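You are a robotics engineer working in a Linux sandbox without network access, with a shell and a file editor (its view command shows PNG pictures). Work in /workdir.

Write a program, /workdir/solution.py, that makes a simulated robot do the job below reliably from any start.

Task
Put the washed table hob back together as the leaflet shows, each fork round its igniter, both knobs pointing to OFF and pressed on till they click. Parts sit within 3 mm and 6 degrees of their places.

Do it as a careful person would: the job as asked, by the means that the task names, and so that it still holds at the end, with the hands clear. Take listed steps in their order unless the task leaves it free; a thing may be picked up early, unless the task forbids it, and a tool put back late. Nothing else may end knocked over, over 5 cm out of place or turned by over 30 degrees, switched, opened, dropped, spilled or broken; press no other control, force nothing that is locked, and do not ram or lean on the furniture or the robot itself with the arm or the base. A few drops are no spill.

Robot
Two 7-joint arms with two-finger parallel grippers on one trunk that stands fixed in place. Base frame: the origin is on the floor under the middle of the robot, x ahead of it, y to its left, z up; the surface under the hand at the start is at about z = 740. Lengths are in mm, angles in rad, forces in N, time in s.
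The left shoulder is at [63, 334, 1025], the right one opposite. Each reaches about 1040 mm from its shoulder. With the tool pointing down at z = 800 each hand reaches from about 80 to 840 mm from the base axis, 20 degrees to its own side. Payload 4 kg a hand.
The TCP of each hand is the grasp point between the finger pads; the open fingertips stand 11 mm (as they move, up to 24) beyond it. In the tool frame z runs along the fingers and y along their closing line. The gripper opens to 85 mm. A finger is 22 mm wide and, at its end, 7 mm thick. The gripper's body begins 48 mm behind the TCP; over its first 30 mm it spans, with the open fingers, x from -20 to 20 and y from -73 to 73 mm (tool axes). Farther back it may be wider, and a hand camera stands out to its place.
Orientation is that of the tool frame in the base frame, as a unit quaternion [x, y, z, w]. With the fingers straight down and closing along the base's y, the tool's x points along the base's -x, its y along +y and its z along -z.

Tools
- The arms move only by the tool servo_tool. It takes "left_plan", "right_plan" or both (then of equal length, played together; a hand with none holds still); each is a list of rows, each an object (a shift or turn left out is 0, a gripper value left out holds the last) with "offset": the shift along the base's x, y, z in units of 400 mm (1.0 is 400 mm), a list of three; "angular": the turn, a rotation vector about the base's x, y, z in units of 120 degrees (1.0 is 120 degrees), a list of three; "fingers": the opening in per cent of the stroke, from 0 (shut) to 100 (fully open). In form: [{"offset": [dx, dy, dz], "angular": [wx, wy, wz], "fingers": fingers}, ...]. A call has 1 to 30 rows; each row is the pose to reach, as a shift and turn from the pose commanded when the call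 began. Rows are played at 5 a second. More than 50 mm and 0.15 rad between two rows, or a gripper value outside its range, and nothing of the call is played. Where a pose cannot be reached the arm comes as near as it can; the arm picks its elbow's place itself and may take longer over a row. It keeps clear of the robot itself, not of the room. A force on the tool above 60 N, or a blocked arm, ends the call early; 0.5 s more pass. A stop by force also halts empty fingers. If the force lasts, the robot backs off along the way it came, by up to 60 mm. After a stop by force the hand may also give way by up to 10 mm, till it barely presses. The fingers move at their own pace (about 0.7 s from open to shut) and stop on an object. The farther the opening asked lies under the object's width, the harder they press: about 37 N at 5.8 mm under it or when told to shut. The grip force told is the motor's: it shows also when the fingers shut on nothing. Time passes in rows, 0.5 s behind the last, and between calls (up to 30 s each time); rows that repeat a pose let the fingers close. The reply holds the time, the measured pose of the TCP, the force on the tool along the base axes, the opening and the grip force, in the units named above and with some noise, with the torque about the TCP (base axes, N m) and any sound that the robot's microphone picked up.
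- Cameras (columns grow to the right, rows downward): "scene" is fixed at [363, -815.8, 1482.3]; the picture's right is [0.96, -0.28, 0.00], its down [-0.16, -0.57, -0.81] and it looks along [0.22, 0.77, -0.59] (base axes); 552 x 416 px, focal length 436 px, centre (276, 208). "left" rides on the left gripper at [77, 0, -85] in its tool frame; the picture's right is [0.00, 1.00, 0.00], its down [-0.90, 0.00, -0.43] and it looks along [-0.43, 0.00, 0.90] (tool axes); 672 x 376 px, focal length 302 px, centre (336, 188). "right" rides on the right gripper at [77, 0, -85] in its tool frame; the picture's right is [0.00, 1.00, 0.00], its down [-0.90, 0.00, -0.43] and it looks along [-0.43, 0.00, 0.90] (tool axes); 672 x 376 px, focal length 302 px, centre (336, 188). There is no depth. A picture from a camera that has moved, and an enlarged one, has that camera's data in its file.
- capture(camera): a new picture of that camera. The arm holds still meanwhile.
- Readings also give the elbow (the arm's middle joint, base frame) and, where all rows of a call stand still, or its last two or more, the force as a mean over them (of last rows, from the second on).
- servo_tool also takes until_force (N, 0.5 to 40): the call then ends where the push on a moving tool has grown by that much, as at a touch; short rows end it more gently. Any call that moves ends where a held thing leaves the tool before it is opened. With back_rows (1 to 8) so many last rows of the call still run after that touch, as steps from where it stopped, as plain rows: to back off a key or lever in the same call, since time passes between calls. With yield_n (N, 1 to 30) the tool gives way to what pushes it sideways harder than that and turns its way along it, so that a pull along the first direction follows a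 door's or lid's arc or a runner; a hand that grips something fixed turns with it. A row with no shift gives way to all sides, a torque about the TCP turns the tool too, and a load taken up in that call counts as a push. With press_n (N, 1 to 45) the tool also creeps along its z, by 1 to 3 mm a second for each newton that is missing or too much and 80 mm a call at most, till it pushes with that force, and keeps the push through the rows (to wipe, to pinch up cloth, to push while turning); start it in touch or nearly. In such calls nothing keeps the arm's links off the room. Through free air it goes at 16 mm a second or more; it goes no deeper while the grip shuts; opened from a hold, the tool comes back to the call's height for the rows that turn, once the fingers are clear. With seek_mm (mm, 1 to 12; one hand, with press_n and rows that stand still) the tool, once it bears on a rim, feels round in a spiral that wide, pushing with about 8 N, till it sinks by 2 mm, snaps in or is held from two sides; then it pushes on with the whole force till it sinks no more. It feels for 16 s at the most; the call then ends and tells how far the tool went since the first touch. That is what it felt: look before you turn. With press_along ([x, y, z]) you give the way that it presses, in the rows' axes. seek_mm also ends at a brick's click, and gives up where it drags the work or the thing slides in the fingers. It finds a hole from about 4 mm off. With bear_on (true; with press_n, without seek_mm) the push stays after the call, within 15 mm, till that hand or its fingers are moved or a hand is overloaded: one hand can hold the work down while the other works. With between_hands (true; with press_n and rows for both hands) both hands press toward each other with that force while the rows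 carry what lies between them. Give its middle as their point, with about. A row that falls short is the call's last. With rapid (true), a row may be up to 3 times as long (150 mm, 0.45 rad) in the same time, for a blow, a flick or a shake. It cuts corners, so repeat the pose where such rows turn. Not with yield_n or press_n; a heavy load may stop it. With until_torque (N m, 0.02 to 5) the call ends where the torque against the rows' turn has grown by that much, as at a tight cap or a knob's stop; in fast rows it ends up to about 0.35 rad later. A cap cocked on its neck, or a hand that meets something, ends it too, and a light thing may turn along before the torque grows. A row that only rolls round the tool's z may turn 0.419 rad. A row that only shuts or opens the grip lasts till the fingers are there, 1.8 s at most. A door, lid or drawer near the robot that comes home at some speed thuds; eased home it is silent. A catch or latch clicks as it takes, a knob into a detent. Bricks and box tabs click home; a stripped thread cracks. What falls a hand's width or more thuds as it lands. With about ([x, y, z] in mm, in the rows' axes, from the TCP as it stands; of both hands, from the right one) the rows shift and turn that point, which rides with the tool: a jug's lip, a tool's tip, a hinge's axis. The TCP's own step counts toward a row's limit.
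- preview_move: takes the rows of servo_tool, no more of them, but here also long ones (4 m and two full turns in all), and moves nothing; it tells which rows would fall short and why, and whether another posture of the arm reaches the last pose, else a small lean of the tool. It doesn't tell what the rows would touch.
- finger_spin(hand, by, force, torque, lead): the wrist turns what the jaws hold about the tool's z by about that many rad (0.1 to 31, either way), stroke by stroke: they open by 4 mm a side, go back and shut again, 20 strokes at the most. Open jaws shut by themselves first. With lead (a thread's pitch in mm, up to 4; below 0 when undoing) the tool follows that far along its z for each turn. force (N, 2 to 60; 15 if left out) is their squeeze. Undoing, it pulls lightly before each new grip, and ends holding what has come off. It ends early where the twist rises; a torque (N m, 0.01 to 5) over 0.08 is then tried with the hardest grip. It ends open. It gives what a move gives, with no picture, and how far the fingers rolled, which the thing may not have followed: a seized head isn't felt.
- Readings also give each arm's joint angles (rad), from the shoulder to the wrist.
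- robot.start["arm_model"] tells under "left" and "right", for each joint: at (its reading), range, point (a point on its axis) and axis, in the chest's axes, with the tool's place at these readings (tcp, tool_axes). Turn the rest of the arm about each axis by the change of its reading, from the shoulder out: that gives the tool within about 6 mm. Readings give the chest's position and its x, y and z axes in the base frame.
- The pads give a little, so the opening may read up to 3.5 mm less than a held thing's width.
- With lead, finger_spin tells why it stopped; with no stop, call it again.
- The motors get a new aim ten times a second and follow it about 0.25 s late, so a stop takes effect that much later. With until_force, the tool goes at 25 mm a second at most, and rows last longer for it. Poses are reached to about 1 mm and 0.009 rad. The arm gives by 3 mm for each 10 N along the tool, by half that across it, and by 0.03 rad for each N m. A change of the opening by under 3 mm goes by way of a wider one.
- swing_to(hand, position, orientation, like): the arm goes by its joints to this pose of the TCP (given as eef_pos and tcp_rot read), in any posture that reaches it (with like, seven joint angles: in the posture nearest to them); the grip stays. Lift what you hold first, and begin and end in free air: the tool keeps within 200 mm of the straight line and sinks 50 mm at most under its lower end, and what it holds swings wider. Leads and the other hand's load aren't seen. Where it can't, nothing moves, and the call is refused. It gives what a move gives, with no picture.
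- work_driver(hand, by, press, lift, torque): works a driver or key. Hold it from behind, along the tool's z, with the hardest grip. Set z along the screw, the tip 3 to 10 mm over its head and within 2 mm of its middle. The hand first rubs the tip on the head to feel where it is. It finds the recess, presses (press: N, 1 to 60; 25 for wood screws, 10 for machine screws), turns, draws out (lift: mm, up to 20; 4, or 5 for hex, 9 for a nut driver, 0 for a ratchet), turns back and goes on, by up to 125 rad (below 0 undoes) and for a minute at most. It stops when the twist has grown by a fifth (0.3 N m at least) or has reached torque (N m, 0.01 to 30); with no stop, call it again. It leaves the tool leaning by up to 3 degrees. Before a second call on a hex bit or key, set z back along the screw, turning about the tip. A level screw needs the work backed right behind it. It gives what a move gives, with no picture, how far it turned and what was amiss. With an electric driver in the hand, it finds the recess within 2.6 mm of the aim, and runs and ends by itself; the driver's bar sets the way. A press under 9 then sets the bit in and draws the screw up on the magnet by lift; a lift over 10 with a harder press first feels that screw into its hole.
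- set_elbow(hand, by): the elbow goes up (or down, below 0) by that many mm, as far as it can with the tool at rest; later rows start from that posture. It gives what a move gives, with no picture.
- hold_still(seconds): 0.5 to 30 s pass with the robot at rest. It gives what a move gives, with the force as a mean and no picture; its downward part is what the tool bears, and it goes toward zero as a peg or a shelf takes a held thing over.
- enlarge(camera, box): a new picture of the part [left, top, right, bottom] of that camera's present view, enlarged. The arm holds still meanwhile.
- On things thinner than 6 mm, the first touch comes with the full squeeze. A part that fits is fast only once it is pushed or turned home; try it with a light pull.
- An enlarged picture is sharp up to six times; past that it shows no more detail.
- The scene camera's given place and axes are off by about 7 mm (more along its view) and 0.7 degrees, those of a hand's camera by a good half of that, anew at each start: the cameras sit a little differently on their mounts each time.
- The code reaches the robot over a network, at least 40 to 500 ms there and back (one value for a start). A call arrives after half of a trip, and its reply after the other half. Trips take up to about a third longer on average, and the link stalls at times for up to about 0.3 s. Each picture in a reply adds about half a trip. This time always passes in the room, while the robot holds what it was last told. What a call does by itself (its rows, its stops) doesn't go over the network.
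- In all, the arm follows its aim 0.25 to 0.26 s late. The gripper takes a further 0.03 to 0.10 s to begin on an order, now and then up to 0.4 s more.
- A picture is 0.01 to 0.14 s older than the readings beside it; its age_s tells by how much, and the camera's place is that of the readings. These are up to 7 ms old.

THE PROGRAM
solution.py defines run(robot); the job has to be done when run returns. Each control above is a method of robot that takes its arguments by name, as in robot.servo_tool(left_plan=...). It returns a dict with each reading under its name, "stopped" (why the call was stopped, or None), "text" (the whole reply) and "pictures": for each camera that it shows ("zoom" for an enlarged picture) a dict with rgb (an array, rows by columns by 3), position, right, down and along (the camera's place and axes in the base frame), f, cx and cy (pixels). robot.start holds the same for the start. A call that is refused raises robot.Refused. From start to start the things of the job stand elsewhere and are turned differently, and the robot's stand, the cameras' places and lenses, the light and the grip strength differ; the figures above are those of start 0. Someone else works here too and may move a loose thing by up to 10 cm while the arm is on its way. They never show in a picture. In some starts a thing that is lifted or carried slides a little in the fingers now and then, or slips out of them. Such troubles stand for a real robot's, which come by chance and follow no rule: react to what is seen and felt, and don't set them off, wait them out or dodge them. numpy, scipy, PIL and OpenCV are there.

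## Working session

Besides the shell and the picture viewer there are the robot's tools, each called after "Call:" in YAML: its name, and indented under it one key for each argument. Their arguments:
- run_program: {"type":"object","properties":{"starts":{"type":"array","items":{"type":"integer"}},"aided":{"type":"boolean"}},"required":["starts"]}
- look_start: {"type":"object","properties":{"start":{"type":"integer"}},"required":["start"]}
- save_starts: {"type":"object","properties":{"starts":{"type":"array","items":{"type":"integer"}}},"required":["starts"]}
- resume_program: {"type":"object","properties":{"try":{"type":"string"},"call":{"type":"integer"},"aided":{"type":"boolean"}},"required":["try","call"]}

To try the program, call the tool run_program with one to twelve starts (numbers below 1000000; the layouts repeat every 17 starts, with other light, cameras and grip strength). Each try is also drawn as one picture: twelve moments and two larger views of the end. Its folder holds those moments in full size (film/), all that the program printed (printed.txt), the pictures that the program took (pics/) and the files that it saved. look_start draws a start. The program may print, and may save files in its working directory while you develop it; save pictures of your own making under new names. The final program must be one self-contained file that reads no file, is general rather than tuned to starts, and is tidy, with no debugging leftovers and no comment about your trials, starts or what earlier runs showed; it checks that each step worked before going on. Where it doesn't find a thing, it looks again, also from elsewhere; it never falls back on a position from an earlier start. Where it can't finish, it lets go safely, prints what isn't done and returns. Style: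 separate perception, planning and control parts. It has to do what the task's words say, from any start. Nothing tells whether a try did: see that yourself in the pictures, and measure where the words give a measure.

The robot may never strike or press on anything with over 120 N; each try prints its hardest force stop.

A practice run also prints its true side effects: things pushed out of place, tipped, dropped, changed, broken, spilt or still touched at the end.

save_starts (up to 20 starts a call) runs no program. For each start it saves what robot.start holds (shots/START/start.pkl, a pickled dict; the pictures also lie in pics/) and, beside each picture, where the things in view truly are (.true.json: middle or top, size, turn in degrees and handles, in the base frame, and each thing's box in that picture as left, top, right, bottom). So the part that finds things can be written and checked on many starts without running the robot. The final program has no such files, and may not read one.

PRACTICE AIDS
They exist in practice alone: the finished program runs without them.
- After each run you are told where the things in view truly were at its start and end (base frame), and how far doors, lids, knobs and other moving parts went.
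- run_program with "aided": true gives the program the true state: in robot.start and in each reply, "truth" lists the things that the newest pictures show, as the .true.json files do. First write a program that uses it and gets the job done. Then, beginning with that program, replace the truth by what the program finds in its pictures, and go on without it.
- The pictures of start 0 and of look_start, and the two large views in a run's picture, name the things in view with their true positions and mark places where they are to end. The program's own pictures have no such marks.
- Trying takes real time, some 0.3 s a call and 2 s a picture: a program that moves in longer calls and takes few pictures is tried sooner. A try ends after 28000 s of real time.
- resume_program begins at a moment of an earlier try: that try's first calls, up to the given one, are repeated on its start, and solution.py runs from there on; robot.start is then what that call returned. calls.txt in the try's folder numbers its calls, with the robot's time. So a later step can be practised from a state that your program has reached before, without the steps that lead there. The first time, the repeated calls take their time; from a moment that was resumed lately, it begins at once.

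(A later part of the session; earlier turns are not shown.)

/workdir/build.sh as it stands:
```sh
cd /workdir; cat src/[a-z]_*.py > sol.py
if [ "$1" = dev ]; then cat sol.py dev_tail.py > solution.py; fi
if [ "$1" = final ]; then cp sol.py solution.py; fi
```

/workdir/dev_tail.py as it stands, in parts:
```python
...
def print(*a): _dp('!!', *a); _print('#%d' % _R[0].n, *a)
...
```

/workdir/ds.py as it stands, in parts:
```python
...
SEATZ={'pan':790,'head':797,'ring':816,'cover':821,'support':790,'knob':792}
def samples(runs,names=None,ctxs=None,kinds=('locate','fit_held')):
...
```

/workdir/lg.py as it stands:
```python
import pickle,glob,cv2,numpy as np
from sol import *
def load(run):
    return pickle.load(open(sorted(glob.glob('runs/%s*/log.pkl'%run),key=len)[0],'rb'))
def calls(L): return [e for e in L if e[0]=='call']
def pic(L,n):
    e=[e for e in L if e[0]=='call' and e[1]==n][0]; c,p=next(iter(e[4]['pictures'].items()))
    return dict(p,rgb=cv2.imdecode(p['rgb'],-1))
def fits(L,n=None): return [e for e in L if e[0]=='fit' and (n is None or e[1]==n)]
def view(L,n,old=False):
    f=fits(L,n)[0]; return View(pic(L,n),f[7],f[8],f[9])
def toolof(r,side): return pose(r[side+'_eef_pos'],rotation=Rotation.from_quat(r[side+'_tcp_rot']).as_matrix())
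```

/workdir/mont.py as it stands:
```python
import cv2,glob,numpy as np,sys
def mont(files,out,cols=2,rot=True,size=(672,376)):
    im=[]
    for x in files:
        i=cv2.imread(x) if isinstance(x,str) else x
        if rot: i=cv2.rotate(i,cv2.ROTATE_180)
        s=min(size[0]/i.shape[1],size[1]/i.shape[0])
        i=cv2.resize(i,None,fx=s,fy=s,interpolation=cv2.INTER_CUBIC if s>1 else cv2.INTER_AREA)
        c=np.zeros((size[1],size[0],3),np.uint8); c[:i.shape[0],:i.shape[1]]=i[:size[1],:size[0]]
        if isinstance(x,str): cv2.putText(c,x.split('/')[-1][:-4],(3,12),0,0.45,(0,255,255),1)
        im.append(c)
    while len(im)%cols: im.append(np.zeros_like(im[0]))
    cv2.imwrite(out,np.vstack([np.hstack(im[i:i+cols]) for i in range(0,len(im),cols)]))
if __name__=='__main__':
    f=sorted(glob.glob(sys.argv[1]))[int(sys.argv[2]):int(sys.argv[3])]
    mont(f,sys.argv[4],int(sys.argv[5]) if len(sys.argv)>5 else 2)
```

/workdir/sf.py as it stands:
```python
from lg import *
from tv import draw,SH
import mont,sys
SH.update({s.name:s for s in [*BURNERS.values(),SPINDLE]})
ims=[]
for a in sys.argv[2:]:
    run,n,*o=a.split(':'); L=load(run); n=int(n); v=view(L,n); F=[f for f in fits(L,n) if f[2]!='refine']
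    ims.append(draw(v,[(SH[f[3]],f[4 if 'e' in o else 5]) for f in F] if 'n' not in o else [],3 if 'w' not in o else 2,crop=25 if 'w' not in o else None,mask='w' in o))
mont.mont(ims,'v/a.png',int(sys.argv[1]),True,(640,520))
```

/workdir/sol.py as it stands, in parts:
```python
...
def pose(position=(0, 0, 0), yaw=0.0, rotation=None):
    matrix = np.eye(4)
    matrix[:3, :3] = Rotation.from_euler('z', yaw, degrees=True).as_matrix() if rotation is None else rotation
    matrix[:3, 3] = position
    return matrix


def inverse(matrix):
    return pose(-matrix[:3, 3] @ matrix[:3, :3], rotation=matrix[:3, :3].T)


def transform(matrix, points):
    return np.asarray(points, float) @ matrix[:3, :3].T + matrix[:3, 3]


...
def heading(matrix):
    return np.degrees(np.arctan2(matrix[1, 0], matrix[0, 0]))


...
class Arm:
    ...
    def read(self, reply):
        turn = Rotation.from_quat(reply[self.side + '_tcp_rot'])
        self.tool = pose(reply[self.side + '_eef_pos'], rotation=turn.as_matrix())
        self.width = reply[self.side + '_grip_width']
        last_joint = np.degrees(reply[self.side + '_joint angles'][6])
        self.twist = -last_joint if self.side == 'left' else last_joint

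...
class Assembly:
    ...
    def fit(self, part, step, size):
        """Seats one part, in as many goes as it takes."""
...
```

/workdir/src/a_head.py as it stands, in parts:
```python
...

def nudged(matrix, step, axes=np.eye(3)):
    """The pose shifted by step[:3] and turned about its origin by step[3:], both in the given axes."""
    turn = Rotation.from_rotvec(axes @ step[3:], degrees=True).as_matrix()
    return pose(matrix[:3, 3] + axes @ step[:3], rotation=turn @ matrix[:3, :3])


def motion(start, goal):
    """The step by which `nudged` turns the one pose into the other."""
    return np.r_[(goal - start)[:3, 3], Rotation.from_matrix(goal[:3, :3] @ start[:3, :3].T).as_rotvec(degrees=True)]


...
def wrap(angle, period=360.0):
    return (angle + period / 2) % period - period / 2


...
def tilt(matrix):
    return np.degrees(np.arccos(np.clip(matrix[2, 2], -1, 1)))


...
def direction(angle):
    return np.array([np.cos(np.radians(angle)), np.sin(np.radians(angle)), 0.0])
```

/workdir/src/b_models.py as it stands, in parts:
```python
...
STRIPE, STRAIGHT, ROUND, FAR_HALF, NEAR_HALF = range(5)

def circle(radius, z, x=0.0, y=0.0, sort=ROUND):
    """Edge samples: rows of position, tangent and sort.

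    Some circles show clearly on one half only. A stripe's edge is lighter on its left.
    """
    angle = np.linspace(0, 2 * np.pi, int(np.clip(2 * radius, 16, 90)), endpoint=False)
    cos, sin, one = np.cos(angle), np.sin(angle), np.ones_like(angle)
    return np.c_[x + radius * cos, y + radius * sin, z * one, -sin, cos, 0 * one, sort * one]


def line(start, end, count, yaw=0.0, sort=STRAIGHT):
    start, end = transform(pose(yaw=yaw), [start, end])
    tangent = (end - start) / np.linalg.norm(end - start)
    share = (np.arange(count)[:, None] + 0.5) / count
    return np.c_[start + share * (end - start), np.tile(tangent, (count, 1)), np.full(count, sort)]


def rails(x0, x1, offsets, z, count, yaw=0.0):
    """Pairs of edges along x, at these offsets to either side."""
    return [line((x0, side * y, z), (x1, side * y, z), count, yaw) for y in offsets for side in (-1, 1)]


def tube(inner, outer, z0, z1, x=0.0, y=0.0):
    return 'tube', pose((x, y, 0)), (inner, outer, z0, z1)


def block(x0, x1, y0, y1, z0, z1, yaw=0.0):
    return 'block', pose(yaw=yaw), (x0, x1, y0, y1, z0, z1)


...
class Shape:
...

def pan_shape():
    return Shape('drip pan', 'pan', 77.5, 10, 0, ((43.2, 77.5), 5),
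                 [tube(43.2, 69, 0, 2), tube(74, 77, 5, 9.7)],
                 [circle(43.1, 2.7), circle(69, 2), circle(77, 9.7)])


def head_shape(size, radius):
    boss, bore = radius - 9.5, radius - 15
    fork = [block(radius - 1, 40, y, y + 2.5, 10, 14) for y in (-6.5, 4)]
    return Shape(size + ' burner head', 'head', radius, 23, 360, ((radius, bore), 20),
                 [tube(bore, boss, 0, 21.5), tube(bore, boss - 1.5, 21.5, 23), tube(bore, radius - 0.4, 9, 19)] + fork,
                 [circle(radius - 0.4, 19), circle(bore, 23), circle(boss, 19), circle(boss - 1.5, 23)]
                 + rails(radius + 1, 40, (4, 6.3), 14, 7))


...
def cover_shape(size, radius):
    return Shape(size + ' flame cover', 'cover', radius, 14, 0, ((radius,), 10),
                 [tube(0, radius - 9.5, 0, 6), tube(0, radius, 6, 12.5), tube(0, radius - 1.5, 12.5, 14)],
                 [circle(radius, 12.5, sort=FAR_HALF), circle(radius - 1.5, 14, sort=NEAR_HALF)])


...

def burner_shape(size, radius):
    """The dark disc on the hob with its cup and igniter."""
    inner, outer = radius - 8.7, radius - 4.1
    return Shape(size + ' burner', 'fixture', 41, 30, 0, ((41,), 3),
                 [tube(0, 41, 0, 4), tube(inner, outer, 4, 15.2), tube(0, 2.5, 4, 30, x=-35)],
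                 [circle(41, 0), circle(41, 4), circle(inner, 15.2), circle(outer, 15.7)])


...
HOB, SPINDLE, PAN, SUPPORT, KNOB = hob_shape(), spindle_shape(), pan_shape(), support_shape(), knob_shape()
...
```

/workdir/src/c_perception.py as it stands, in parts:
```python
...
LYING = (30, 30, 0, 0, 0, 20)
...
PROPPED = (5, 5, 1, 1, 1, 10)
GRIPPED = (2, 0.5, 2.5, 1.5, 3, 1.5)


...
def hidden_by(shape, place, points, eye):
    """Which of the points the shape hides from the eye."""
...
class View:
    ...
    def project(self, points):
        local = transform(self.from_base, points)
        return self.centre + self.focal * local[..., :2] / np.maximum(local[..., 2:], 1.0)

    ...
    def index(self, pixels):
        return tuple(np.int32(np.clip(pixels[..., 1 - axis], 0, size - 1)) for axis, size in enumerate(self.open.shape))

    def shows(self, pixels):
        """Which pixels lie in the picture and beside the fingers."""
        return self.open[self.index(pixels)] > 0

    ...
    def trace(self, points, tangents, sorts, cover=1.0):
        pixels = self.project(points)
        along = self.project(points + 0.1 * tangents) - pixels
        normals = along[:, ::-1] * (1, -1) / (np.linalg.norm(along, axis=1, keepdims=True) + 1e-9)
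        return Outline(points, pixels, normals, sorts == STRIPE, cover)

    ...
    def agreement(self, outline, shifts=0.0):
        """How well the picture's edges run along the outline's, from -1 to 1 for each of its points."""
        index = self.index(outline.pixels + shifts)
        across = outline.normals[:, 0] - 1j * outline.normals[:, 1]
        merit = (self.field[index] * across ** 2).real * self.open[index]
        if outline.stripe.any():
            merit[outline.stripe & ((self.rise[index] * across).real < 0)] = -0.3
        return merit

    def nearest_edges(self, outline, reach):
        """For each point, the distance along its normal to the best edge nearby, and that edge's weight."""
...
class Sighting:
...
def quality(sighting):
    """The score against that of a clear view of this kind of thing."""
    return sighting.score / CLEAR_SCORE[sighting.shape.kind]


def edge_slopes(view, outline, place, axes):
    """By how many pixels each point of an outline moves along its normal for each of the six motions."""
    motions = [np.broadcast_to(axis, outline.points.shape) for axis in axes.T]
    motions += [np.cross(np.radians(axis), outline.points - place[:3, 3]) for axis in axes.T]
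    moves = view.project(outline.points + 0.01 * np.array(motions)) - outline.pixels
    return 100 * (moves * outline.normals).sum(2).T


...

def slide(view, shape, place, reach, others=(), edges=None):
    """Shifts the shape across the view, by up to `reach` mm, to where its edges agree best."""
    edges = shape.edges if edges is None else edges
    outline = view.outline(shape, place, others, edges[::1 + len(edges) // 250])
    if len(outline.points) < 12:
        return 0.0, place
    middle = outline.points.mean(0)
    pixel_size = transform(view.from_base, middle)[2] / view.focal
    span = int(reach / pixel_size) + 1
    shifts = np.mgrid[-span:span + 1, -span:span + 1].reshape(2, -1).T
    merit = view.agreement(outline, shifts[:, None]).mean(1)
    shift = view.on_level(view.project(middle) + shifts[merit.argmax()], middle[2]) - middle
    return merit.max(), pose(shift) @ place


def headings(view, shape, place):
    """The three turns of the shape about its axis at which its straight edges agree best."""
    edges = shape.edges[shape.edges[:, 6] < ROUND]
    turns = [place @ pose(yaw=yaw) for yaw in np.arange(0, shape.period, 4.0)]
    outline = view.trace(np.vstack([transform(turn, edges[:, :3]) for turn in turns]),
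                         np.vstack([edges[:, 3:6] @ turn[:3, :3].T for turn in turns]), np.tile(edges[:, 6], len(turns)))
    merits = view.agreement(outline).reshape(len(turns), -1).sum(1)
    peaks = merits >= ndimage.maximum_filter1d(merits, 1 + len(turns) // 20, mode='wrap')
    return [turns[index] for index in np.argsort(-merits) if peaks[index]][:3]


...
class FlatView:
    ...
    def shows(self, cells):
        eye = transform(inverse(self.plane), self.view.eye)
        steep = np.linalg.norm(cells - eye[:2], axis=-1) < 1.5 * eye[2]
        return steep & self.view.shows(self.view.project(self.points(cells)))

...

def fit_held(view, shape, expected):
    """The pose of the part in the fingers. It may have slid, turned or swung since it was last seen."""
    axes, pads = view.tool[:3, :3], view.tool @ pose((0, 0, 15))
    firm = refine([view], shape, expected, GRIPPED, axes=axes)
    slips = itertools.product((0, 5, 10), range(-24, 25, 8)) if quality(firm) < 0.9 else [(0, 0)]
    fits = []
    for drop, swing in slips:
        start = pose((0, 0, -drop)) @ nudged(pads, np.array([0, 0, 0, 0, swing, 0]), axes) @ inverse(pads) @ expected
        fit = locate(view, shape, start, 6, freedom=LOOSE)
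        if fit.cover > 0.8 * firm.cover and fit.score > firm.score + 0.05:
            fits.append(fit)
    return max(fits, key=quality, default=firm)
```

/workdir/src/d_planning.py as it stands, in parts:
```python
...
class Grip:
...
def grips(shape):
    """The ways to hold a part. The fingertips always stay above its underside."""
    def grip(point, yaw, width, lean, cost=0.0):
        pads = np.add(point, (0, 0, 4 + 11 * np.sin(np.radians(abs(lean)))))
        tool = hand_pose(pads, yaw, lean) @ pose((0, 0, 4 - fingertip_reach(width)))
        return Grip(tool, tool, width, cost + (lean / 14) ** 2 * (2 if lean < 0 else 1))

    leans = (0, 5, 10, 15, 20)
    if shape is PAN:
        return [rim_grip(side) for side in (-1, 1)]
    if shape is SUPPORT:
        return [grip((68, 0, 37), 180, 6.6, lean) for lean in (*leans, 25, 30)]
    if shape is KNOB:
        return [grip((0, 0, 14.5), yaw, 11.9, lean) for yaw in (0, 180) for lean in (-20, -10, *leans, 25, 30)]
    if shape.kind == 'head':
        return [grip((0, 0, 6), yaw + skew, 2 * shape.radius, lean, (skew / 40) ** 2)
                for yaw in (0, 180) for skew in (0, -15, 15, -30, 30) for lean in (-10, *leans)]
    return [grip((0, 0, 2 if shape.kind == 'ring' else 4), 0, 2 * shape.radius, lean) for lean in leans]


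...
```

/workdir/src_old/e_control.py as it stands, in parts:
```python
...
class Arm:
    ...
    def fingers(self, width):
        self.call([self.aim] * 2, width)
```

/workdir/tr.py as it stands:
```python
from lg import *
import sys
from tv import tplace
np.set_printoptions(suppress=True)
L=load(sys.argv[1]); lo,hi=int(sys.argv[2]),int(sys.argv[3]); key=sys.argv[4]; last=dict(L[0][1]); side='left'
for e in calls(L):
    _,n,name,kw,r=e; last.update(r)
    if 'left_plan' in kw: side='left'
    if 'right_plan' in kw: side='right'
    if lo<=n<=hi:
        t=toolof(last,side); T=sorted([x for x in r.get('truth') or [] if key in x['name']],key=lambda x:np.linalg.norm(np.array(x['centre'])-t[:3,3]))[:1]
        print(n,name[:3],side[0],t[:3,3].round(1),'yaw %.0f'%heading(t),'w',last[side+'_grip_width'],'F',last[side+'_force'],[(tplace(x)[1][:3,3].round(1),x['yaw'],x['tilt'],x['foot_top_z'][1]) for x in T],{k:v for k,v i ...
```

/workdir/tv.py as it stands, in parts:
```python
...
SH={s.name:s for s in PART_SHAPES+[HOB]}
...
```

```bash
cd /workdir && awk '/#5[3-9] |#6[0-9] |#70 |#10[5-9] |#11[0-9] |#120 /' runs/020_start6/dev.txt | cut -c1-140; python3 tr.py 020_start6 55 62 pan | cut -c1-150; python3 tr.py 020_start6 105 112 'large burner head' | cut -c1-150; grep -B1 'search small flame cover' runs/020_start12/dev.txt | cut -c1-140; python3 sf.py 3 020_start6:61 020_start6:109 020_start6:112
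```

```text
   #54 watch      fit_held drip pan          q0.75 c0.81 d[1.6 -0.1 2.2] r[-1.4 -0.4 0.1] (648.4 -6.6 829.4 h-78.3 t1.1)
   #54 sight_base locate   small burner      q1.04 c0.50 d[-0.5 -0.1 0.0] r[0.0 0.0 -0.0] (644.9 -8.5 790.0 h-3.5 t0.0)
   #56 lower short -0.3 off [ 0.6 -0.1] F[-0.4, 0.1, 0.9]
   #57 watch      fit_held drip pan          q0.69 c0.81 d[-1.9 -6.0 2.3] r[0.8 -0.2 0.2] (642.6 -2.8 792.1 h-78.3 t1.1)
   #60 lower short 0.7 off [0.7 0.3] F[-1.5, 1.0, 1.3]
   #61 watch      fit_held drip pan          q0.63 c0.81 d[0.5 -0.1 0.2] r[2.2 0.5 -0.1] (646.0 -7.6 791.2 h-78.5 t2.6)
   #64 lower short -2.4 off [ 1.3 -0. ] F[-0.3, 0.6, 0.8]
   #65 watch      fit_held drip pan          q0.60 c0.81 d[-8.1 -7.6 6.4] r[0.2 -1.2 0.8] (636.3 -0.1 787.9 h-78.6 t1.5)
   #69 lower short 3.2 off [-1.3 -0.1] F[-0.9, -0.2, 0.3]
   #70 watch      fit_held drip pan          q0.56 c0.78 d[-3.9 9.6 0.7] r[1.9 -0.2 0.1] (641.9 -16.3 788.0 h-77.9 t2.5)
   #105 watch      fit_held large burner head q0.85 c0.76 d[-0.3 0.1 0.2] r[-0.1 0.1 72.0] (657.4 195.9 796.4 h104.3 t0.2)
   #108 lower short 15.7 off [0.3 0.6] F[-1.1, -0.4, 0.4]
   #110 watch      fit_held large burner head q0.87 c0.75 d[1.3 -0.1 -0.6] r[0.5 6.7 3.9] (659.6 198.7 803.6 h172.7 t7.4)
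   #113 lower short 15.3 off [1.9 0.6] F[2.9, -0.5, -0.3]
   #115 watch      fit_held large burner head q0.85 c0.75 d[0.2 0.1 -0.3] r[-0.2 0.6 0.0] (661.5 194.9 806.4 h176.1 t2.9)
   #118 lower short 15.5 off [ 0.5 -0.1] F[0.7, 1.0, -0.3]
   #120 watch      fit_held large burner head q0.81 c0.75 d[0.2 0.0 -0.2] r[-0.2 0.6 0.0] (662.5 197.0 805.5 h177.0 t0.4)
55 ser r [662.7 -95.7 830. ] yaw 11 w 3.5 F [-0.3, 0.2, -0.7] [(array([649., -11., 805.]), 70.0, 0, 816.0)] {}  
56 ser r [661.6 -95.1 814.1] yaw 11 w 3.2 F [-0.4, 0.1, 0.9] [(array([647., -10., 788.]), 71.0, 3, 809.0)] {'until_force': 4} R 11 (right hand): the f
57 cap r [661.6 -95.1 814.1] yaw 11 w 3.2 F [-0.4, 0.1, 0.9] [(array([647., -10., 788.]), 71.0, 3, 809.0)] {}  
58 ser r [661.4 -95.2 829.1] yaw 11 w 3.7 F [1.1, 0.4, -0.7] [(array([647., -11., 804.]), 71.0, 1, 818.0)] {}  
59 ser r [664.2 -99.7 829.6] yaw 12 w 3.7 F [-1.0, 0.7, -1.3] [(array([650., -15., 805.]), 71.0, 0, 817.0)] {}  
60 ser r [ 664.6 -100.   814.5] yaw 12 w 3.1 F [-1.5, 1.0, 1.3] [(array([650., -16., 788.]), 71.0, 3, 811.0)] {'until_force': 4} R 11 (right hand): th
61 cap r [ 664.6 -100.   814.5] yaw 12 w 3.1 F [-1.5, 1.0, 1.3] [(array([650., -16., 788.]), 71.0, 3, 811.0)] {}  
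62 ser r [ 664.3 -100.5  833.7] yaw 11 w 3.5 F [0.2, 1.1, -1.3] [(array([649., -16., 806.]), 71.0, 1, 822.0)] {}  
105 cap l [658.1 195.7 822.9] yaw -3 w 58.2 F [0.8, -0.3, 0.4] [(array([658.5, 195.7, 797. ]), -93.0, 0, 820.0)] {}  
106 ser l [658.4 195.7 839.3] yaw -3 w 58.2 F [0.2, 0.0, -0.4] [(array([658.5, 195.7, 813. ]), -93.0, 0, 836.0)] {}  
107 ser l [658.4 196.1 839.5] yaw 69 w 58.2 F [0.7, 0.3, 0.0] [(array([659. , 196.1, 813. ]), -21.0, 0, 837.0)] {}  
108 ser l [658.4 196.3 839.3] yaw 69 w 58.2 F [-1.1, -0.4, 0.4] [(array([658. , 197.1, 813. ]), -21.0, 0, 837.0)] {'until_force': 4} R 3 (left hand): 
109 ser l [659.2 197.6 829.7] yaw 70 w 58.2 F [0.0, 0.6, -0.3] [(array([659. , 198.1, 799. ]), -21.0, 7, 831.0)] {'press_n': 8, 'seek_mm': 4, 'press_a
110 cap l [659.2 197.6 829.7] yaw 70 w 58.2 F [0.0, 0.6, -0.3] [(array([659. , 198.1, 799. ]), -21.0, 7, 831.0)] {}  
111 ser l [659.9 197.6 839. ] yaw 70 w 58.2 F [-0.3, -0.2, -1.0] [(array([660. , 198.1, 808. ]), -21.0, 7, 840.0)] {}  
112 ser l [659.2 198.  839.1] yaw 73 w 58.2 F [0.2, -0.7, -0.6] [(array([658.6, 196.3, 814. ]), -17.0, 0, 837.0)] {}  
   #278 confirm    locate   small flame cover q0.98 c1.00 d[0.2 0.6 0.0] r[0.0 0.0 0.0] (481.6 229.7 740.0 h-0.0 t0.0)
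!!    search small flame cover (481.6 229.6 740.0 h-0.0 t0.0)Traceback (most recent call last):
  File "/workdir/sf.py", line 7, in <module>
    run,n,*o=a.split(':'); L=load(run); n=int(n); v=view(L,n); F=[f for f in fits(L,n) if f[2]!='refine']
                                                    ~~~~^^^^^
  File "/workdir/lg.py", line 11, in view
    f=fits(L,n)[0]; return View(pic(L,n),f[7],f[8],f[9])
      ~~~~~~~~~^^^
IndexError: list index out of range
```

```bash
cd /workdir && python3 - <<'E'
p='src/b_models.py'; s=open(p).read()
a=s.index('def pan_shape'); b=s.index('def head_shape')
s=s[:a]+'''def pan_shape():
    return Shape('drip pan', 'pan', 77, 10, 0, ((43.2, 77.5), 5),
                 [tube(42.4, 44, 0, 4), tube(44, 69, 0, 2), tube(74, 77, 6, 10)],
                 [circle(42.4, 4), circle(42.5, 0, FAR_HALF), circle(44.5, 2, NEAR_HALF), circle(69, 2),
                  circle(75, 10, NEAR_HALF), circle(77, 10)])


'''+s[b:]
s=s.replace('def circle(radius, z, x=0.0, y=0.0, sort=ROUND):','def circle(radius, z, sort=ROUND):').replace('np.c_[x + radius * cos, y + radius * sin,','np.c_[radius * cos, radius * sin,')
s=s.replace("circle(boss - 1.5, 23)]","circle(boss - 1.5, 23),\n                  circle(radius - 0.4, 9.5, NEAR_HALF), circle(boss, 21.5, FAR_HALF)]")
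s=s.replace("[circle(radius, 12.5, sort=FAR_HALF), circle(radius - 1.5, 14, sort=NEAR_HALF)]","[circle(radius, 12.5), circle(radius - 1.5, 14, NEAR_HALF), circle(radius, 6, NEAR_HALF)]")
open(p,'w').write(s)
p='src/d_planning.py'; s=open(p).read()
s=s.replace("grip((68, 0, 37), 180","grip((48, 0, 42), 180")
open(p,'w').write(s)
E
sh build.sh; cat > tune.py <<'E'
from ds import *
import sys,collections
def run(name,runs,iters=(2.5,2,1.5,1.5)):
    D=[d for d in samples(runs,[name]) if d['tilt']==0 and d['shape'].name==name]
    s=SH[name]; e=s.edges; n=np.c_[e[:,4],-e[:,3],0*e[:,0]]; dist=(n*e[:,:3]).sum(1); n=n*np.where(dist<0,-1,1)[:,None]
    base=[(int(a),round(abs(b),1),round(c,1)) for a,b,c in zip(e[:,6],dist,e[:,2])]
    off=collections.defaultdict(lambda:np.zeros(2))
    for reach in iters:
        H=collections.defaultdict(lambda:np.eye(2)*30.); B=collections.defaultdict(lambda:np.zeros(2)); ev=collections.defaultdict(lambda:np.zeros(2))
        for d in D:
            v,X=d['view'],d['true']
            if s.kind=='ring': X=pose(X[:3,3],heading(d['fit']))
            if d['ctx']=='inspect': X=pose(np.r_[X[:2,3],SEATZ[s.kind]],heading(X))
            P=transform(X,e[:,:3]); sight=transform(inverse(X),v.eye)-e[:,:3]
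            near=((sight[:,0]*e[:,4]-sight[:,1]*e[:,3])/np.linalg.norm(sight,axis=1)>0.15)&(e[:,6]>=ROUND)
            keep=~hidden_by(s,X,P,v.eye)&(e[:,6]!=np.where(near,FAR_HALF,NEAR_HALF))
            K=[b+('N' if k else 'F',) for b,k in zip(base,near)]; o=np.array([off[k] for k in K]); nw=n@X[:3,:3].T
            P=P+nw*o[:,:1]+o[:,1:]*(0,0,1); keep&=v.shows(v.project(P))
            if keep.sum()<5: continue
            O=v.trace(P[keep],e[keep,3:6]@X[:3,:3].T,e[keep,6]); dd,w=v.nearest_edges(O,reach)
            J=np.array([((v.project(O.points+1e-3*m)-O.pixels)*O.normals).sum(1)*1e3 for m in (nw[keep],np.array([0,0,1.]))]).T
            w2=w/(1+(dd/(reach/2))**2)**2
            for k,j,a,b,c in zip([k for k,q in zip(K,keep) if q],J,dd,w2,w*np.exp(-dd**2/2)):
                H[k]+=np.outer(j,j)*b; B[k]+=j*a*b; ev[k]+=(c,1)
        for k in H: off[k]=off[k]+np.linalg.solve(H[k],B[k]-30*off[k])
    print(name,len(D))
    for k in sorted(ev): 
        if ev[k][1]>30: print('  %d%s r%5.1f z%5.1f -> %6.2f %6.2f ev %.2f n %d'%(k[0],k[3],k[1],k[2],k[1]+off[k][0],k[2]+off[k][1],ev[k][0]/ev[k][1],ev[k][1]))
if __name__=='__main__':
    for name in sys.argv[1].split(','): run(name,sys.argv[2:])
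E
python3 tune.py 'drip pan,large burner head,small burner head,large flame cover,small flame cover,hob knob,pan support,large flame ring' 020
```

```text
drip pan 40
  2F r 42.4 z  4.0 ->  42.40   4.12 ev 0.62 n 2163
  2N r 42.4 z  4.0 ->  42.43   4.21 ev 0.65 n 888
  2F r 69.0 z  2.0 ->  68.87   1.91 ev 0.53 n 2127
  2N r 69.0 z  2.0 ->  68.96   2.00 ev 0.67 n 505
  2F r 77.0 z 10.0 ->  76.75  10.23 ev 0.65 n 2046
  2N r 77.0 z 10.0 ->  77.03  10.18 ev 0.74 n 630
  3F r 42.5 z  0.0 ->  42.88  -0.18 ev 0.51 n 2017
  4N r 44.5 z  2.0 ->  44.47   2.14 ev 0.73 n 911
  4N r 75.0 z 10.0 ->  75.03  10.12 ev 0.36 n 664
large burner head 27
  1F r  4.0 z 14.0 ->   3.68  14.05 ev 0.46 n 311
  1F r  6.3 z 14.0 ->   6.59  14.05 ev 0.50 n 326
  2F r 14.0 z 23.0 ->  13.91  23.32 ev 0.67 n 522
  2N r 14.0 z 23.0 ->  13.71  23.21 ev 0.72 n 234
  2F r 18.0 z 23.0 ->  17.97  23.18 ev 0.42 n 692
  2N r 18.0 z 23.0 ->  17.81  23.14 ev 0.49 n 280
  2F r 19.5 z 19.0 ->  19.32  19.02 ev 0.52 n 195
  2N r 19.5 z 19.0 ->  19.17  19.16 ev 0.53 n 288
  2F r 28.6 z 19.0 ->  28.69  19.15 ev 0.58 n 1027
  2N r 28.6 z 19.0 ->  28.60  19.00 ev 0.66 n 320
  3F r 19.5 z 21.5 ->  19.34  21.54 ev 0.41 n 757
  4N r 28.6 z  9.5 ->  28.59   9.58 ev 0.67 n 308
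small burner head 15
  1F r  4.0 z 14.0 ->   3.92  13.94 ev 0.52 n 209
  1F r  6.3 z 14.0 ->   6.36  13.91 ev 0.57 n 210
  2F r  8.0 z 23.0 ->   7.98  23.11 ev 0.67 n 173
  2N r  8.0 z 23.0 ->   7.83  23.11 ev 0.73 n 67
  2F r 12.0 z 23.0 ->  12.03  23.04 ev 0.48 n 270
  2N r 12.0 z 23.0 ->  12.02  23.04 ev 0.51 n 90
  2F r 13.5 z 19.0 ->  13.32  19.01 ev 0.58 n 103
  2N r 13.5 z 19.0 ->  13.28  19.13 ev 0.65 n 95
  2F r 22.6 z 19.0 ->  22.74  19.07 ev 0.60 n 525
  2N r 22.6 z 19.0 ->  22.68  18.95 ev 0.74 n 111
  3F r 13.5 z 21.5 ->  13.35  21.44 ev 0.47 n 304
  4N r 22.6 z  9.5 ->  22.66   9.52 ev 0.57 n 97
large flame cover 16
  2F r 30.0 z 12.5 ->  29.91  12.56 ev 0.68 n 602
  2N r 30.0 z 12.5 ->  29.93  12.55 ev 0.47 n 236
  4N r 28.5 z 14.0 ->  28.39  14.05 ev 0.40 n 233
  4N r 30.0 z  6.0 ->  29.85   6.02 ev 0.48 n 232
small flame cover 15
  2F r 24.0 z 12.5 ->  23.87  12.66 ev 0.68 n 501
  2N r 24.0 z 12.5 ->  23.92  12.54 ev 0.50 n 141
  4N r 22.5 z 14.0 ->  22.25  14.06 ev 0.43 n 141
  4N r 24.0 z  6.0 ->  23.89   6.03 ev 0.48 n 135
hob knob 24
  0F r  1.6 z 28.3 ->   1.53  28.38 ev 0.77 n 739
  0F r  3.0 z 28.3 ->   2.97  28.39 ev 0.56 n 72
  1F r  5.5 z 28.0 ->   5.62  28.01 ev 0.62 n 304
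  1F r 17.0 z 28.0 ->  16.76  27.91 ev 0.52 n 163
  2F r 18.0 z  0.0 ->  17.83   0.01 ev 0.60 n 149
  2N r 18.0 z  0.0 ->  17.66   0.13 ev 0.75 n 180
  2F r 18.0 z 12.5 ->  17.94  12.61 ev 0.69 n 332
  2N r 18.0 z 12.5 ->  17.69  12.61 ev 0.53 n 169
pan support 33
  1F r  3.3 z 51.5 ->   3.34  51.49 ev 0.64 n 638
  1F r  3.3 z 59.3 ->   3.33  59.10 ev 0.63 n 1422
  2F r 79.3 z  0.0 ->  79.52   0.26 ev 0.54 n 1767
  2F r 79.3 z  5.5 ->  79.34   5.59 ev 0.41 n 1752
  2F r 87.0 z  5.5 ->  87.17   5.79 ev 0.76 n 1644
large flame ring 20
  1F r  1.5 z 11.0 ->   1.43  11.36 ev 0.53 n 1861
  2F r 20.4 z  0.0 ->  20.49   0.23 ev 0.48 n 502
  2F r 21.4 z 11.0 ->  21.31  11.04 ev 0.27 n 632
  2N r 21.4 z 11.0 ->  21.24  11.06 ev 0.33 n 208
  2F r 28.5 z 11.0 ->  28.56  11.10 ev 0.29 n 805
  2N r 28.5 z 11.0 ->  28.49  11.00 ev 0.22 n 221
  2F r 28.7 z  0.0 ->  28.73  -0.00 ev 0.49 n 232
  2N r 28.7 z  0.0 ->  28.52   0.06 ev 0.56 n 207
```

```bash
cd /workdir && python3 - <<'E'
p='src/b_models.py'; s=open(p).read()
a=s.index('def pan_shape'); b=s.index('def burner_shape')
s=s[:a]+'''def pan_shape():
    solids = [tube(42.4, 44, 0, 4), tube(44, 69, 0, 2), tube(74, 77, 6, 10)]
    edges = [circle(42.4, 4.15), circle(42.8, 0, FAR_HALF), circle(44.5, 2.1, NEAR_HALF), circle(68.9, 2),
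             circle(76.9, 10.2)]
    return Shape('drip pan', 'pan', 77, 10, 0, ((43.2, 77.5), 5), solids, edges)


def head_shape(size, radius):
    bore, boss, rim = radius - 15.1, radius - 9.7, radius - 0.35
    solids = [tube(bore, boss, 0, 21.5), tube(bore, boss - 1.3, 21.5, 23.1), tube(bore, rim, 9.5, 19)]
    solids += [block(radius - 1, 40, y, y + 2.6, 10, 14) for y in (-6.45, 3.85)]
    edges = [circle(bore, 23.2), circle(boss - 1.3, 23.1), circle(boss, 21.5, FAR_HALF), circle(boss, 19),
             circle(rim, 19.1), circle(rim, 9.5, NEAR_HALF), *rails(radius + 1, 40, (3.85, 6.45), 14, 7)]
    return Shape(size + ' burner head', 'head', radius, 23, 360, ((radius, bore), 20), solids, edges)


def ring_shape(size, radius):
    inner, outer, teeth = radius - 8.6, radius - 0.35, int(radius) - 5
    solids = [tube(inner, outer, 0, 4), tube(inner + 1, outer - 0.2, 4, 11)]
    edges = [circle(outer, 0), circle(inner + 0.1, 0.2), circle(outer - 0.1, 11.1), circle(inner + 0.9, 11.1)]
    for yaw in np.arange(teeth) * 360 / teeth:
        edges += rails(inner + 2, radius - 1, (1.45,), 11.2, 2, yaw)
    return Shape(size + ' flame ring', 'ring', radius, 11, 360 / teeth, ((radius, inner), 4), solids, edges)


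def cover_shape(size, radius):
    solids = [tube(0, radius - 9.5, 0, 6), tube(0, radius - 0.1, 6, 12.5), tube(0, radius - 1.7, 12.5, 14)]
    edges = [circle(radius - 0.1, 12.6), circle(radius - 1.7, 14, NEAR_HALF), circle(radius - 0.1, 6, NEAR_HALF)]
    return Shape(size + ' flame cover', 'cover', radius, 14, 0, ((radius,), 10), solids, edges)


def support_shape():
    solids = [tube(79.4, 87.1, 0, 5.6)]
    edges = [circle(radius, z) for radius in (79.4, 87.1) for z in (0.1, 5.7)]
    for yaw in range(0, 360, 90):
        solids += [block(36, 86, -3.3, 3.3, 51.5, 59.1, yaw), block(80, 86, -3.3, 3.3, 0, 59.1, yaw)]
        edges += rails(37, 85, (3.3,), 59.1, 8, yaw) + rails(37, 79, (3.3,), 51.5, 7, yaw)
    return Shape('pan support', 'support', 87, 60, 90, ((80, 87), 4), solids, edges)


def knob_shape():
    solids = [tube(0, 17.8, 0, 12.5), block(-16.8, 16.8, -5.6, 5.6, 12.5, 28)]
    edges = [circle(17.8, 12.6), circle(17.75, 0), *rails(-16, 16, (5.6,), 28, 12)]
    edges += [line((x, -4.5, 28), (x, 4.5, 28), 4) for x in (-16.8, 16.8)]
    stripe = [(16.8, 1.55, 28.4), (3, 1.55, 28.4), (3, -1.55, 28.4), (16.8, -1.55, 28.4)]
    edges += [line(start, end, count, sort=STRIPE) for start, end, count in zip(stripe, stripe[1:], (16, 3, 16))]
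    return Shape('hob knob', 'knob', 18, 28, 360, ((18,), 8), solids, edges)


'''+s[b:]
open(p,'w').write(s)

p='src/a_head.py'; s=open(p).read()
a=s.index('def nudged'); b=s.index('def motion')
s=s[:a]+'''def nudged(matrix, step):
    """The pose shifted by step[:3] and turned about its origin by step[3:]."""
    turn = Rotation.from_rotvec(step[3:], degrees=True).as_matrix()
    return pose(matrix[:3, 3] + step[:3], rotation=turn @ matrix[:3, :3])


def moved_about(pivot, step):
    """The rigid motion that takes a step along and about the axes of a pivot."""
    return pivot @ nudged(np.eye(4), step) @ inverse(pivot)


'''+s[b:]
open(p,'w').write(s)

p='src/c_perception.py'; s=open(p).read()
a=s.index('def edge_slopes('); b=s.index('def slide(')
s=s[:a]+'''def edge_slopes(view, outline, pivot):
    """By how many pixels each point of an outline moves along its normal for each of the six motions."""
    motions = [np.broadcast_to(axis, outline.points.shape) for axis in pivot[:3, :3].T]
    motions += [np.cross(np.radians(axis), outline.points - pivot[:3, 3]) for axis in pivot[:3, :3].T]
    moves = view.project(outline.points + 0.01 * np.array(motions)) - outline.pixels
    return 100 * (moves * outline.normals).sum(2).T


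def refine(views, shape, place, freedom=LYING, others=(), pivot=None, reaches=(3, 2.5, 2, 1.5, 1.5)):
    """Pulls the shape's edges onto those in the pictures. It moves about the pivot, or else about its origin."""
    moved = np.zeros(6)
    for reach in (*reaches, None):
        outlines = {view: view.outline(shape, place, others) for view in views}
        cover = np.mean([outline.cover for outline in outlines.values()])
        if min(len(outline.points) for outline in outlines.values()) < 12:
            return Sighting(shape, place, 0.0, cover)
        distance, weight = np.hstack([view.nearest_edges(outlines[view], reach or 1.5) for view in views])
        if reach is None:
            return Sighting(shape, place, np.mean(weight * np.exp(-distance ** 2 / 2)), cover)
        frame = pose(place[:3, 3]) if pivot is None else pivot
        slopes = np.vstack([edge_slopes(view, outlines[view], frame) for view in views]) * freedom
        step = np.zeros(6)
        for spread in (reach, reach / 2, reach / 3):
            weighted = slopes.T * weight / (1 + ((distance - slopes @ step) / spread) ** 2) ** 2
            step = np.linalg.solve(weighted @ slopes + np.eye(6), weighted @ distance - moved)
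        moved += step
        place = moved_about(frame, step * freedom) @ place


'''+s[b:]
s=s.replace("for yaw in np.arange(0, shape.period, 4.0)]","for yaw in wrap(np.arange(0, shape.period, 4.0), shape.period)]")
a=s.index('def fit_held(')
s=s[:a]+'''def fit_held(view, shape, expected, searching=True):
    """The pose of the part in the fingers. With `searching`, it may have slid, turned or swung by a good deal."""
    pads = view.tool @ pose((0, 0, 18))
    give, slip = np.array(GIVE_AND_SLIP['rim' if shape is PAN else 'body'])
    firm = refine([view], shape, expected, give, pivot=pads)
    outline = view.outline(shape, expected, edges=shape.edges[::1 + len(shape.edges) // 200])
    if not searching or len(outline.points) < 12:
        return firm
    steps = slip * np.random.default_rng(0).normal(size=(8000, 6)) * np.linspace(0.2, 1.2, 8000)[:, None]
    turns = Rotation.from_rotvec(steps[:, 3:], degrees=True).as_matrix()
    points = transform(inverse(pads), outline.points) @ turns.transpose(0, 2, 1) + steps[:, None, :3]
    merits = view.agreement(outline, view.project(transform(pads, points)) - outline.pixels).mean(1)
    fits = [refine([view], shape, moved_about(pads, step) @ expected, 2 * give, pivot=pads)
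            for step in steps[np.argsort(-merits)[:12]]]
    better = [fit for fit in fits if fit.cover > 0.8 * firm.cover and fit.score > firm.score + 0.04]
    return max(better, key=quality, default=firm)


'''
s=s.replace("GRIPPED = (2, 0.5, 2.5, 1.5, 3, 1.5)\n","""# The same about the finger pads for a part that is held: in a firm grip, and when it slips.
GIVE_AND_SLIP = {'body': ((1, 0.4, 1, 0.7, 1.5, 1), (4, 0.3, 5, 0.7, 10, 7)),
                 'rim': ((1.5, 0.7, 1.5, 2, 1.5, 1), (2, 0.7, 2, 6, 7, 1.5))}
""")
s=s.replace("            merit[outline.stripe & ((self.rise","            merit[outline.stripe & ((self.rise")
open(p,'w').write(s)
E
sh build.sh; cat > fh.py <<'E'
from ds import *
import sys,time,collections
np.set_printoptions(suppress=True,precision=1,linewidth=200)
E=collections.defaultdict(list); nominal={}; prev=None
for d in samples(sys.argv[2:],sys.argv[1].split(',') if sys.argv[1]!='all' else None,['watch','confirm']):
    if d['ctx']=='confirm': prev=None; continue
    v,s=d['view'],d['shape']; first=prev is None
    if first: prev=inverse(v.tool)@d['exp']
    t0=time.time(); f=fit_held(v,s,v.tool@prev); firm=fit_held(v,s,v.tool@prev,False); dt=time.time()-t0
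    mid=np.array([(40-s.radius)/2 if s.kind=='head' else 0,0,s.height/2])
    err=(transform(f.place,mid)-d['t']['centre']); e0=transform(v.tool@prev,mid)-d['t']['centre']
    ye=wrap(heading(f.place)-heading(d['true']),s.period) if s.period>45 else 0
    h=direction(heading(v.tool)+180); R=np.array([h,np.cross((0,0,1),h),(0,0,1)])
    row=np.r_[R@err,tilt(f.place)-d['tilt'],ye,quality(f),f.cover]; E[s.name].append(row)
    if np.abs(err).max()>1.6 or abs(row[3])>2 or abs(ye)>2.5 or f.score!=firm.score:
        print(d['run'],d['n'],s.name,'first' if first else '','slipped' if f.score!=firm.score else 'firm','err',row[:5],'q %.2f/%.2f'%(quality(f),quality(firm)),'exp err',R@e0,'true tilt',d['tilt'])
    prev=inverse(v.tool)@f.place
for k,r in E.items(): r=np.array(r); print('%-18s n%3d med'%(k,len(r)),np.median(r[:,:5],0),'mad',1.48*np.median(abs(r-np.median(r,0)),0)[:5],'q',np.percentile(r[:,5],[0,10,50]).round(2).tolist(),'c %.2f'%r[:,6].min())
E
time python3 fh.py all 020
```

```text
020_start1 42 drip pan first slipped err [-0.3 -0.  -0.2 -0.5  0. ] q 1.18/0.12 exp err [ 1.1  2.1 13.7] true tilt 11
020_start1 75 drip pan first slipped err [ 0.1  0.5 -0.2  0.4  0. ] q 1.09/0.32 exp err [3.2 1.2 3. ] true tilt 2
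020_start1 78 drip pan  slipped err [ 0.3 -0.3 -0.3  0.2  0. ] q 1.27/0.58 exp err [ 0.3 -0.2 -3.8] true tilt 2
020_start1 82 drip pan  slipped err [-0.2 -0.2 -0.4 -0.2  0. ] q 1.24/0.54 exp err [-0.2 -0.2 -2.5] true tilt 4
020_start1 134 small burner head first slipped err [-0.8 -0.6  1.1  0.2 -0.4] q 0.79/0.69 exp err [-0.5 -1.3  1.4] true tilt 1
020_start1 183 large flame cover  slipped err [ 0.7 -0.3 -0.8  1.   0. ] q 0.91/0.85 exp err [-0.2 -0.3  0.6] true tilt 0
020_start1 263 pan support first slipped err [0.1 0.2 1.1 0.  0.5] q 0.95/0.78 exp err [-1.6  0.3  1.5] true tilt 0
020_start1 287 hob knob  slipped err [-0.   0.1 -0.2  0.4  0.1] q 1.07/0.99 exp err [0.  0.1 2.1] true tilt 0
020_start1 301 hob knob first slipped err [ 0.5 -0.1 -2.7 -1.3 -0.2] q 0.98/0.85 exp err [ 0.4 -0.2  5.6] true tilt 3
020_start1 305 hob knob  firm err [-0.2 -0.  -2.3  2.  -0.2] q 1.22/1.22 exp err [-0.3  0.  -2.2] true tilt 0
020_start1 309 hob knob  firm err [ 0.1  0.1 -2.1 -0.2 -0.3] q 1.21/1.21 exp err [ 0.2  0.1 -2.2] true tilt 1
020_start1 314 hob knob  firm err [ 0.1  0.  -2.9  1.5 -0.3] q 1.14/1.14 exp err [ 0.1  0.  -3. ] true tilt 0
020_start1 318 hob knob  firm err [ 0.1 -0.3 -2.6 -0.6 -0.3] q 1.15/1.15 exp err [ 0.1 -0.3 -2.7] true tilt 1
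020_start12 40 drip pan first slipped err [ 0.4 -0.5 -0.6  0.   0. ] q 0.99/0.43 exp err [-0.8 -1.1  1.8] true tilt 2
020_start12 47 drip pan  slipped err [-0.1 -0.1 -0.7  0.4  0. ] q 1.09/0.50 exp err [-0.3 -0.  -3.3] true tilt 2
020_start12 62 drip pan first slipped err [ 0.5  0.5 -0.5  0.1  0. ] q 1.06/0.41 exp err [ 0.4 -0.5  6.6] true tilt 6
020_start12 65 drip pan  slipped err [-0.1  0.1 -1.1  0.3  0. ] q 1.17/0.40 exp err [ -0.2   0.7 -10.1] true tilt 3
020_start12 86 drip pan  slipped err [ 0.7 -0.4 -1.   0.2  0. ] q 1.09/0.46 exp err [ 0.4 -0.5 -4.3] true tilt 2
020_start12 90 drip pan  slipped err [ 0.1  0.2 -1.3 -0.4  0. ] q 1.06/0.50 exp err [-0.2  0.1 -4.2] true tilt 4
020_start12 106 drip pan first slipped err [-0.1 -0.  -0.9 -0.2  0. ] q 1.01/0.34 exp err [-1.1 -0.7  2.8] true tilt 3
020_start12 109 drip pan  slipped err [ 0.4 -0.4 -1.6 -0.2  0. ] q 1.12/0.52 exp err [-0.6 -0.2 -8.4] true tilt 4
020_start12 126 drip pan first slipped err [ 0.3 -0.5 -0.8 -0.2  0. ] q 1.03/0.33 exp err [ 1.  -1.5  2.6] true tilt 3
020_start12 141 drip pan first slipped err [ 0.6 -0.6 -0.2 -0.3  0. ] q 1.07/0.28 exp err [-2.  -1.5  4. ] true tilt 4
020_start12 144 drip pan  slipped err [ 0.5 -0.2 -0.6 -0.3  0. ] q 1.16/0.57 exp err [ 0.7 -0.2 -8.6] true tilt 3
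020_start12 164 drip pan  slipped err [ 0.1  0.1 -0.6 -0.1  0. ] q 1.23/0.55 exp err [ 0.1 -0.  -4.3] true tilt 3
020_start12 168 drip pan  slipped err [ 0.2 -0.2  0.1  0.3  0. ] q 1.14/0.56 exp err [ 0.1 -0.3 -2.8] true tilt 4
020_start12 185 drip pan first slipped err [-0.3  0.5 -0.3  0.4  0. ] q 1.05/0.92 exp err [ 1.4 -0.5  0.2] true tilt 1
020_start12 271 large flame cover  slipped err [ 0.6  0.7 -1.6  1.7  0. ] q 0.91/0.83 exp err [-0.6  0.7  0.3] true tilt 0
020_start12 291 small flame cover  slipped err [ 0.1  0.6 -1.8  7.   0. ] q 0.86/0.77 exp err [-0.4  0.7 -0.1] true tilt 0
020_start12 305 pan support first slipped err [ 0.3  0.1  0.3  0.5 -0.2] q 0.93/0.41 exp err [-5.3 -0.1 11.2] true tilt 10
020_start12 322 pan support first slipped err [ 0.  -0.4  0.1 -0.7 -0.3] q 1.00/0.40 exp err [-6.  -0.7 13.3] true tilt 12
020_start12 359 pan support first slipped err [-0.2  0.1  0.5 -0.3 -0.5] q 0.95/0.36 exp err [-6.5 -0.  13.2] true tilt 11
020_start3 58 drip pan first slipped err [ 0.2  0.1 -0.3 -0.3  0. ] q 1.05/0.67 exp err [-2.9 -0.4 -1.2] true tilt 1
020_start3 157 small flame cover  slipped err [ 1.7  0.4 -1.7  2.5  0. ] q 0.89/0.82 exp err [0.5 0.3 0.4] true tilt 0
020_start6 54 drip pan first slipped err [-0.1  0.6 -0.3  0.   0. ] q 1.00/0.35 exp err [ 2.8 -0.2  1.1] true tilt 1
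020_start6 57 drip pan  slipped err [-0.   0.4 -0.4  0.   0. ] q 1.28/0.60 exp err [-0.4  0.5 -3.6] true tilt 3
020_start6 65 drip pan  slipped err [-0.3 -0.   0.1  0.5  0. ] q 1.20/0.56 exp err [-0.5  0.1 -2. ] true tilt 3
020_start6 70 drip pan  slipped err [ 0.7  0.4  0.3 -0.   0. ] q 1.27/0.38 exp err [-10.6   1.1  -1.1] true tilt 10
020_start6 110 large burner head  slipped err [-0.4  0.5  0.2  1.1  0. ] q 0.79/0.36 exp err [-0.3  0.6  0.1] true tilt 7
020_start6 221 small flame cover first slipped err [ 0.3  0.1 -1.3  1.3  0. ] q 0.86/0.43 exp err [-1.8 -0.   0.1] true tilt 0
020_start6 251 pan support first slipped err [-0.1 -0.1  0.8  0.3  0.3] q 1.00/0.92 exp err [-1.4 -0.2  0.4] true tilt 0
020_start6 290 hob knob  slipped err [ 1.4 -0.1 -1.1  0.8 -1.1] q 1.21/1.15 exp err [ 0.6 -0.   0.5] true tilt 0
drip pan           n 41 med [ 0.2 -0.  -0.4  0.   0. ] mad [0.4 0.5 0.5 0.4 0. ] q [0.9, 0.96, 1.07] c 0.72
large burner head  n 15 med [-0.2 -0.   0.1  0.6 -0.3] mad [0.4 0.3 0.5 0.2 0.7] q [0.76, 0.77, 0.8] c 0.91
small burner head  n  8 med [-0.3 -0.2  0.6  0.2 -0.4] mad [0.5 0.4 0.4 0.7 0.2] q [0.77, 0.78, 0.81] c 0.90
large flame ring   n  8 med [0.2 0.1 0.1 0.5 0. ] mad [0.2 0.4 0.7 0.3 0. ] q [0.93, 0.93, 1.04] c 0.89
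small flame ring   n  8 med [-0.1 -0.  -0.   0.5  0. ] mad [0.6 0.1 0.4 0.  0. ] q [0.88, 0.91, 1.01] c 0.88
large flame cover  n  8 med [ 0.2  0.3 -0.4  0.7  0. ] mad [0.7 0.6 0.9 0.2 0. ] q [0.78, 0.8, 0.86] c 0.82
small flame cover  n  8 med [ 0.2  0.2 -0.8  0.7  0. ] mad [0.2 0.3 1.4 1.5 0. ] q [0.78, 0.83, 0.86] c 0.74
pan support        n 17 med [-0.1 -0.1  0.5  0.1 -0.1] mad [0.3 0.4 0.3 0.2 0.4] q [0.76, 0.77, 0.93] c 0.53
hob knob           n 15 med [-0.   0.1 -0.1  0.3 -0.2] mad [0.2 0.2 1.4 0.2 0.2] q [0.96, 1.01, 1.14] c 0.49
real	0m48.794s
user	0m43.530s
sys	0m2.567s
```

```bash
cd /workdir && grep -A40 'hob knob [lr][a-z]* last' runs/020_start1/dev.txt | tail -28 | cut -c1-150; python3 tr.py 020_start1 296 306 knob | cut -c1-150; python3 sf.py 3 020_start1:301 020_start1:305 020_start1:318
```

```text
   #301 watch      fit_held hob knob          q0.96 c0.59 d[-4.8 0.1 8.9] r[-0.4 -1.2 -0.2] (795.9 60.2 850.5 h171.7 t1.5)
   #301 sight_base locate   spindle           q0.65 c0.71 d[1.3 0.4 0.0] r[0.0 0.0 -0.0] (826.0 56.5 790.0 h171.6 t0.0)
   #303 lower short 5.8 off [ 1.2 -0.5] F[-0.8, 0.5, -0.5]
     call 304 {'press_n': 22, 'seek_mm': 4, 'press_along': [0, 0, -1]} stopped: stopped in row 3 (left hand): it sank and bears again, or is held from
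   #305 watch      fit_held hob knob          q1.21 c0.59 d[0.0 0.0 -0.3] r[0.0 -0.0 -0.0] (825.4 55.9 788.2 h171.8 t1.9)
      misfit  [0.22 1.25 0.26 0.04]
     call 306 {} stopped: None heard: pop
     call 308 {'until_force': 16} stopped: None heard: snap
   #308 lower short -4.1 off [-0.2  0. ] F[-4.1, 1.6, 3.4]
   #309 watch      fit_held hob knob          q1.16 c0.59 d[0.5 0.1 -0.2] r[-0.2 0.8 0.2] (824.9 55.9 788.7 h171.5 t0.9)
      misfit  [0.08 1.2  0.13 0.01]
     call 310 {} stopped: None heard: pop
   #312 lower short 5.1 off [0.3 0.4] F[0.0, -0.2, -0.2]
     call 313 {'press_n': 22, 'seek_mm': 4, 'press_along': [0, 0, -1]} stopped: stopped in row 3 (left hand): it sank and bears again, or is held from
   #314 watch      fit_held hob knob          q1.14 c0.59 d[0.3 0.0 -0.6] r[-0.1 0.1 0.0] (825.0 55.9 788.4 h171.5 t1.5)
      misfit  [0.11 1.18 0.22 0.  ]
     call 315 {} stopped: None heard: pop
     call 317 {'until_force': 16} stopped: None heard: snap
   #317 lower short -3.5 off [-0.2  0. ] F[-4.0, 0.8, 2.8]
   #318 watch      fit_held hob knob          q1.16 c0.60 d[0.3 0.1 -0.5] r[-0.1 -0.0 -0.3] (824.8 56.2 789.2 h171.7 t0.4)
      misfit  [0.07 0.97 0.07 0.05]
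   #321 inspect    locate   hob knob          q1.08 c0.89 d[0.1 0.1 0.0] r[0.0 0.0 1.2] (824.7 56.2 792.0 h173.0 t0.0)
   #321 inspect    refine   hob knob          q1.14 c0.90 d[-0.2 -0.5 -0.6] r[-1.5 0.5 1.3] (824.5 55.8 791.4 h174.3 t1.6)
      misfit inspect [0.07 0.   0.   0.36]
      misfit inspect [0.22 0.21 0.23 0.68]
   => inspect hob knob True
!! The hob is put together.
!! robot 583s real 752s
296 ser l [460.7 -10.6 782.5] yaw 81 w 29.7 F [-0.8, 0.2, -1.1] [(array([462.,  -2., 740.]), 172.0, 0, 768.0)] {'until_force': 3.5}  
297 ser l [460.7 -10.6 782.6] yaw 81 w 11.9 F [-0.3, 0.0, -0.1] [(array([463.,  -2., 740.]), 170.0, 1, 768.0)] {}  
298 ser l [460.6 -11.4 808. ] yaw 81 w 11.9 F [-0.5, 0.4, -0.2] [(array([462.,  -3., 765.]), 170.0, 1, 794.0)] {}  
299 ser l [787.4  61.9 905.6] yaw -8 w 11.9 F [-0.2, -0.5, 0.1] [(array([796.,  61., 857.]), 82.0, 3, 887.0)] {}  
300 ser l [788.2  61.3 901.8] yaw -8 w 11.9 F [0.0, 1.0, -0.2] [(array([797.,  60., 854.]), 82.0, 3, 884.0)] {}  
301 cap l [788.2  61.3 901.8] yaw -8 w 11.9 F [0.0, 1.0, -0.2] [(array([797.,  60., 854.]), 82.0, 3, 884.0)] {}  
302 ser l [815.4  56.8 857.9] yaw -8 w 11.9 F [-0.5, -0.2, -0.3] [(array([825.,  56., 810.]), 82.0, 2, 840.0)] {}  
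303 ser l [816.8  56.7 849. ] yaw -8 w 11.9 F [-0.8, 0.5, -0.5] [(array([826.,  56., 801.]), 82.0, 3, 831.0)] {'until_force': 16} R 13 (left hand): th
304 ser l [814.7  57.4 838.9] yaw -8 w 11.9 F [0.0, 1.1, 0.2] [(array([825.,  56., 792.]), 82.0, 0, 821.0)] {'press_n': 22, 'seek_mm': 4, 'press_along
305 cap l [814.7  57.4 838.9] yaw -8 w 11.9 F [0.0, 1.1, 0.2] [(array([825.,  56., 792.]), 82.0, 0, 821.0)] {}  
306 ser l [814.2  57.5 857.7] yaw -8 w 11.9 F [-0.8, -0.5, 0.1] [(array([825.,  56., 811.]), 82.0, 0, 840.0)] {}  pop
```

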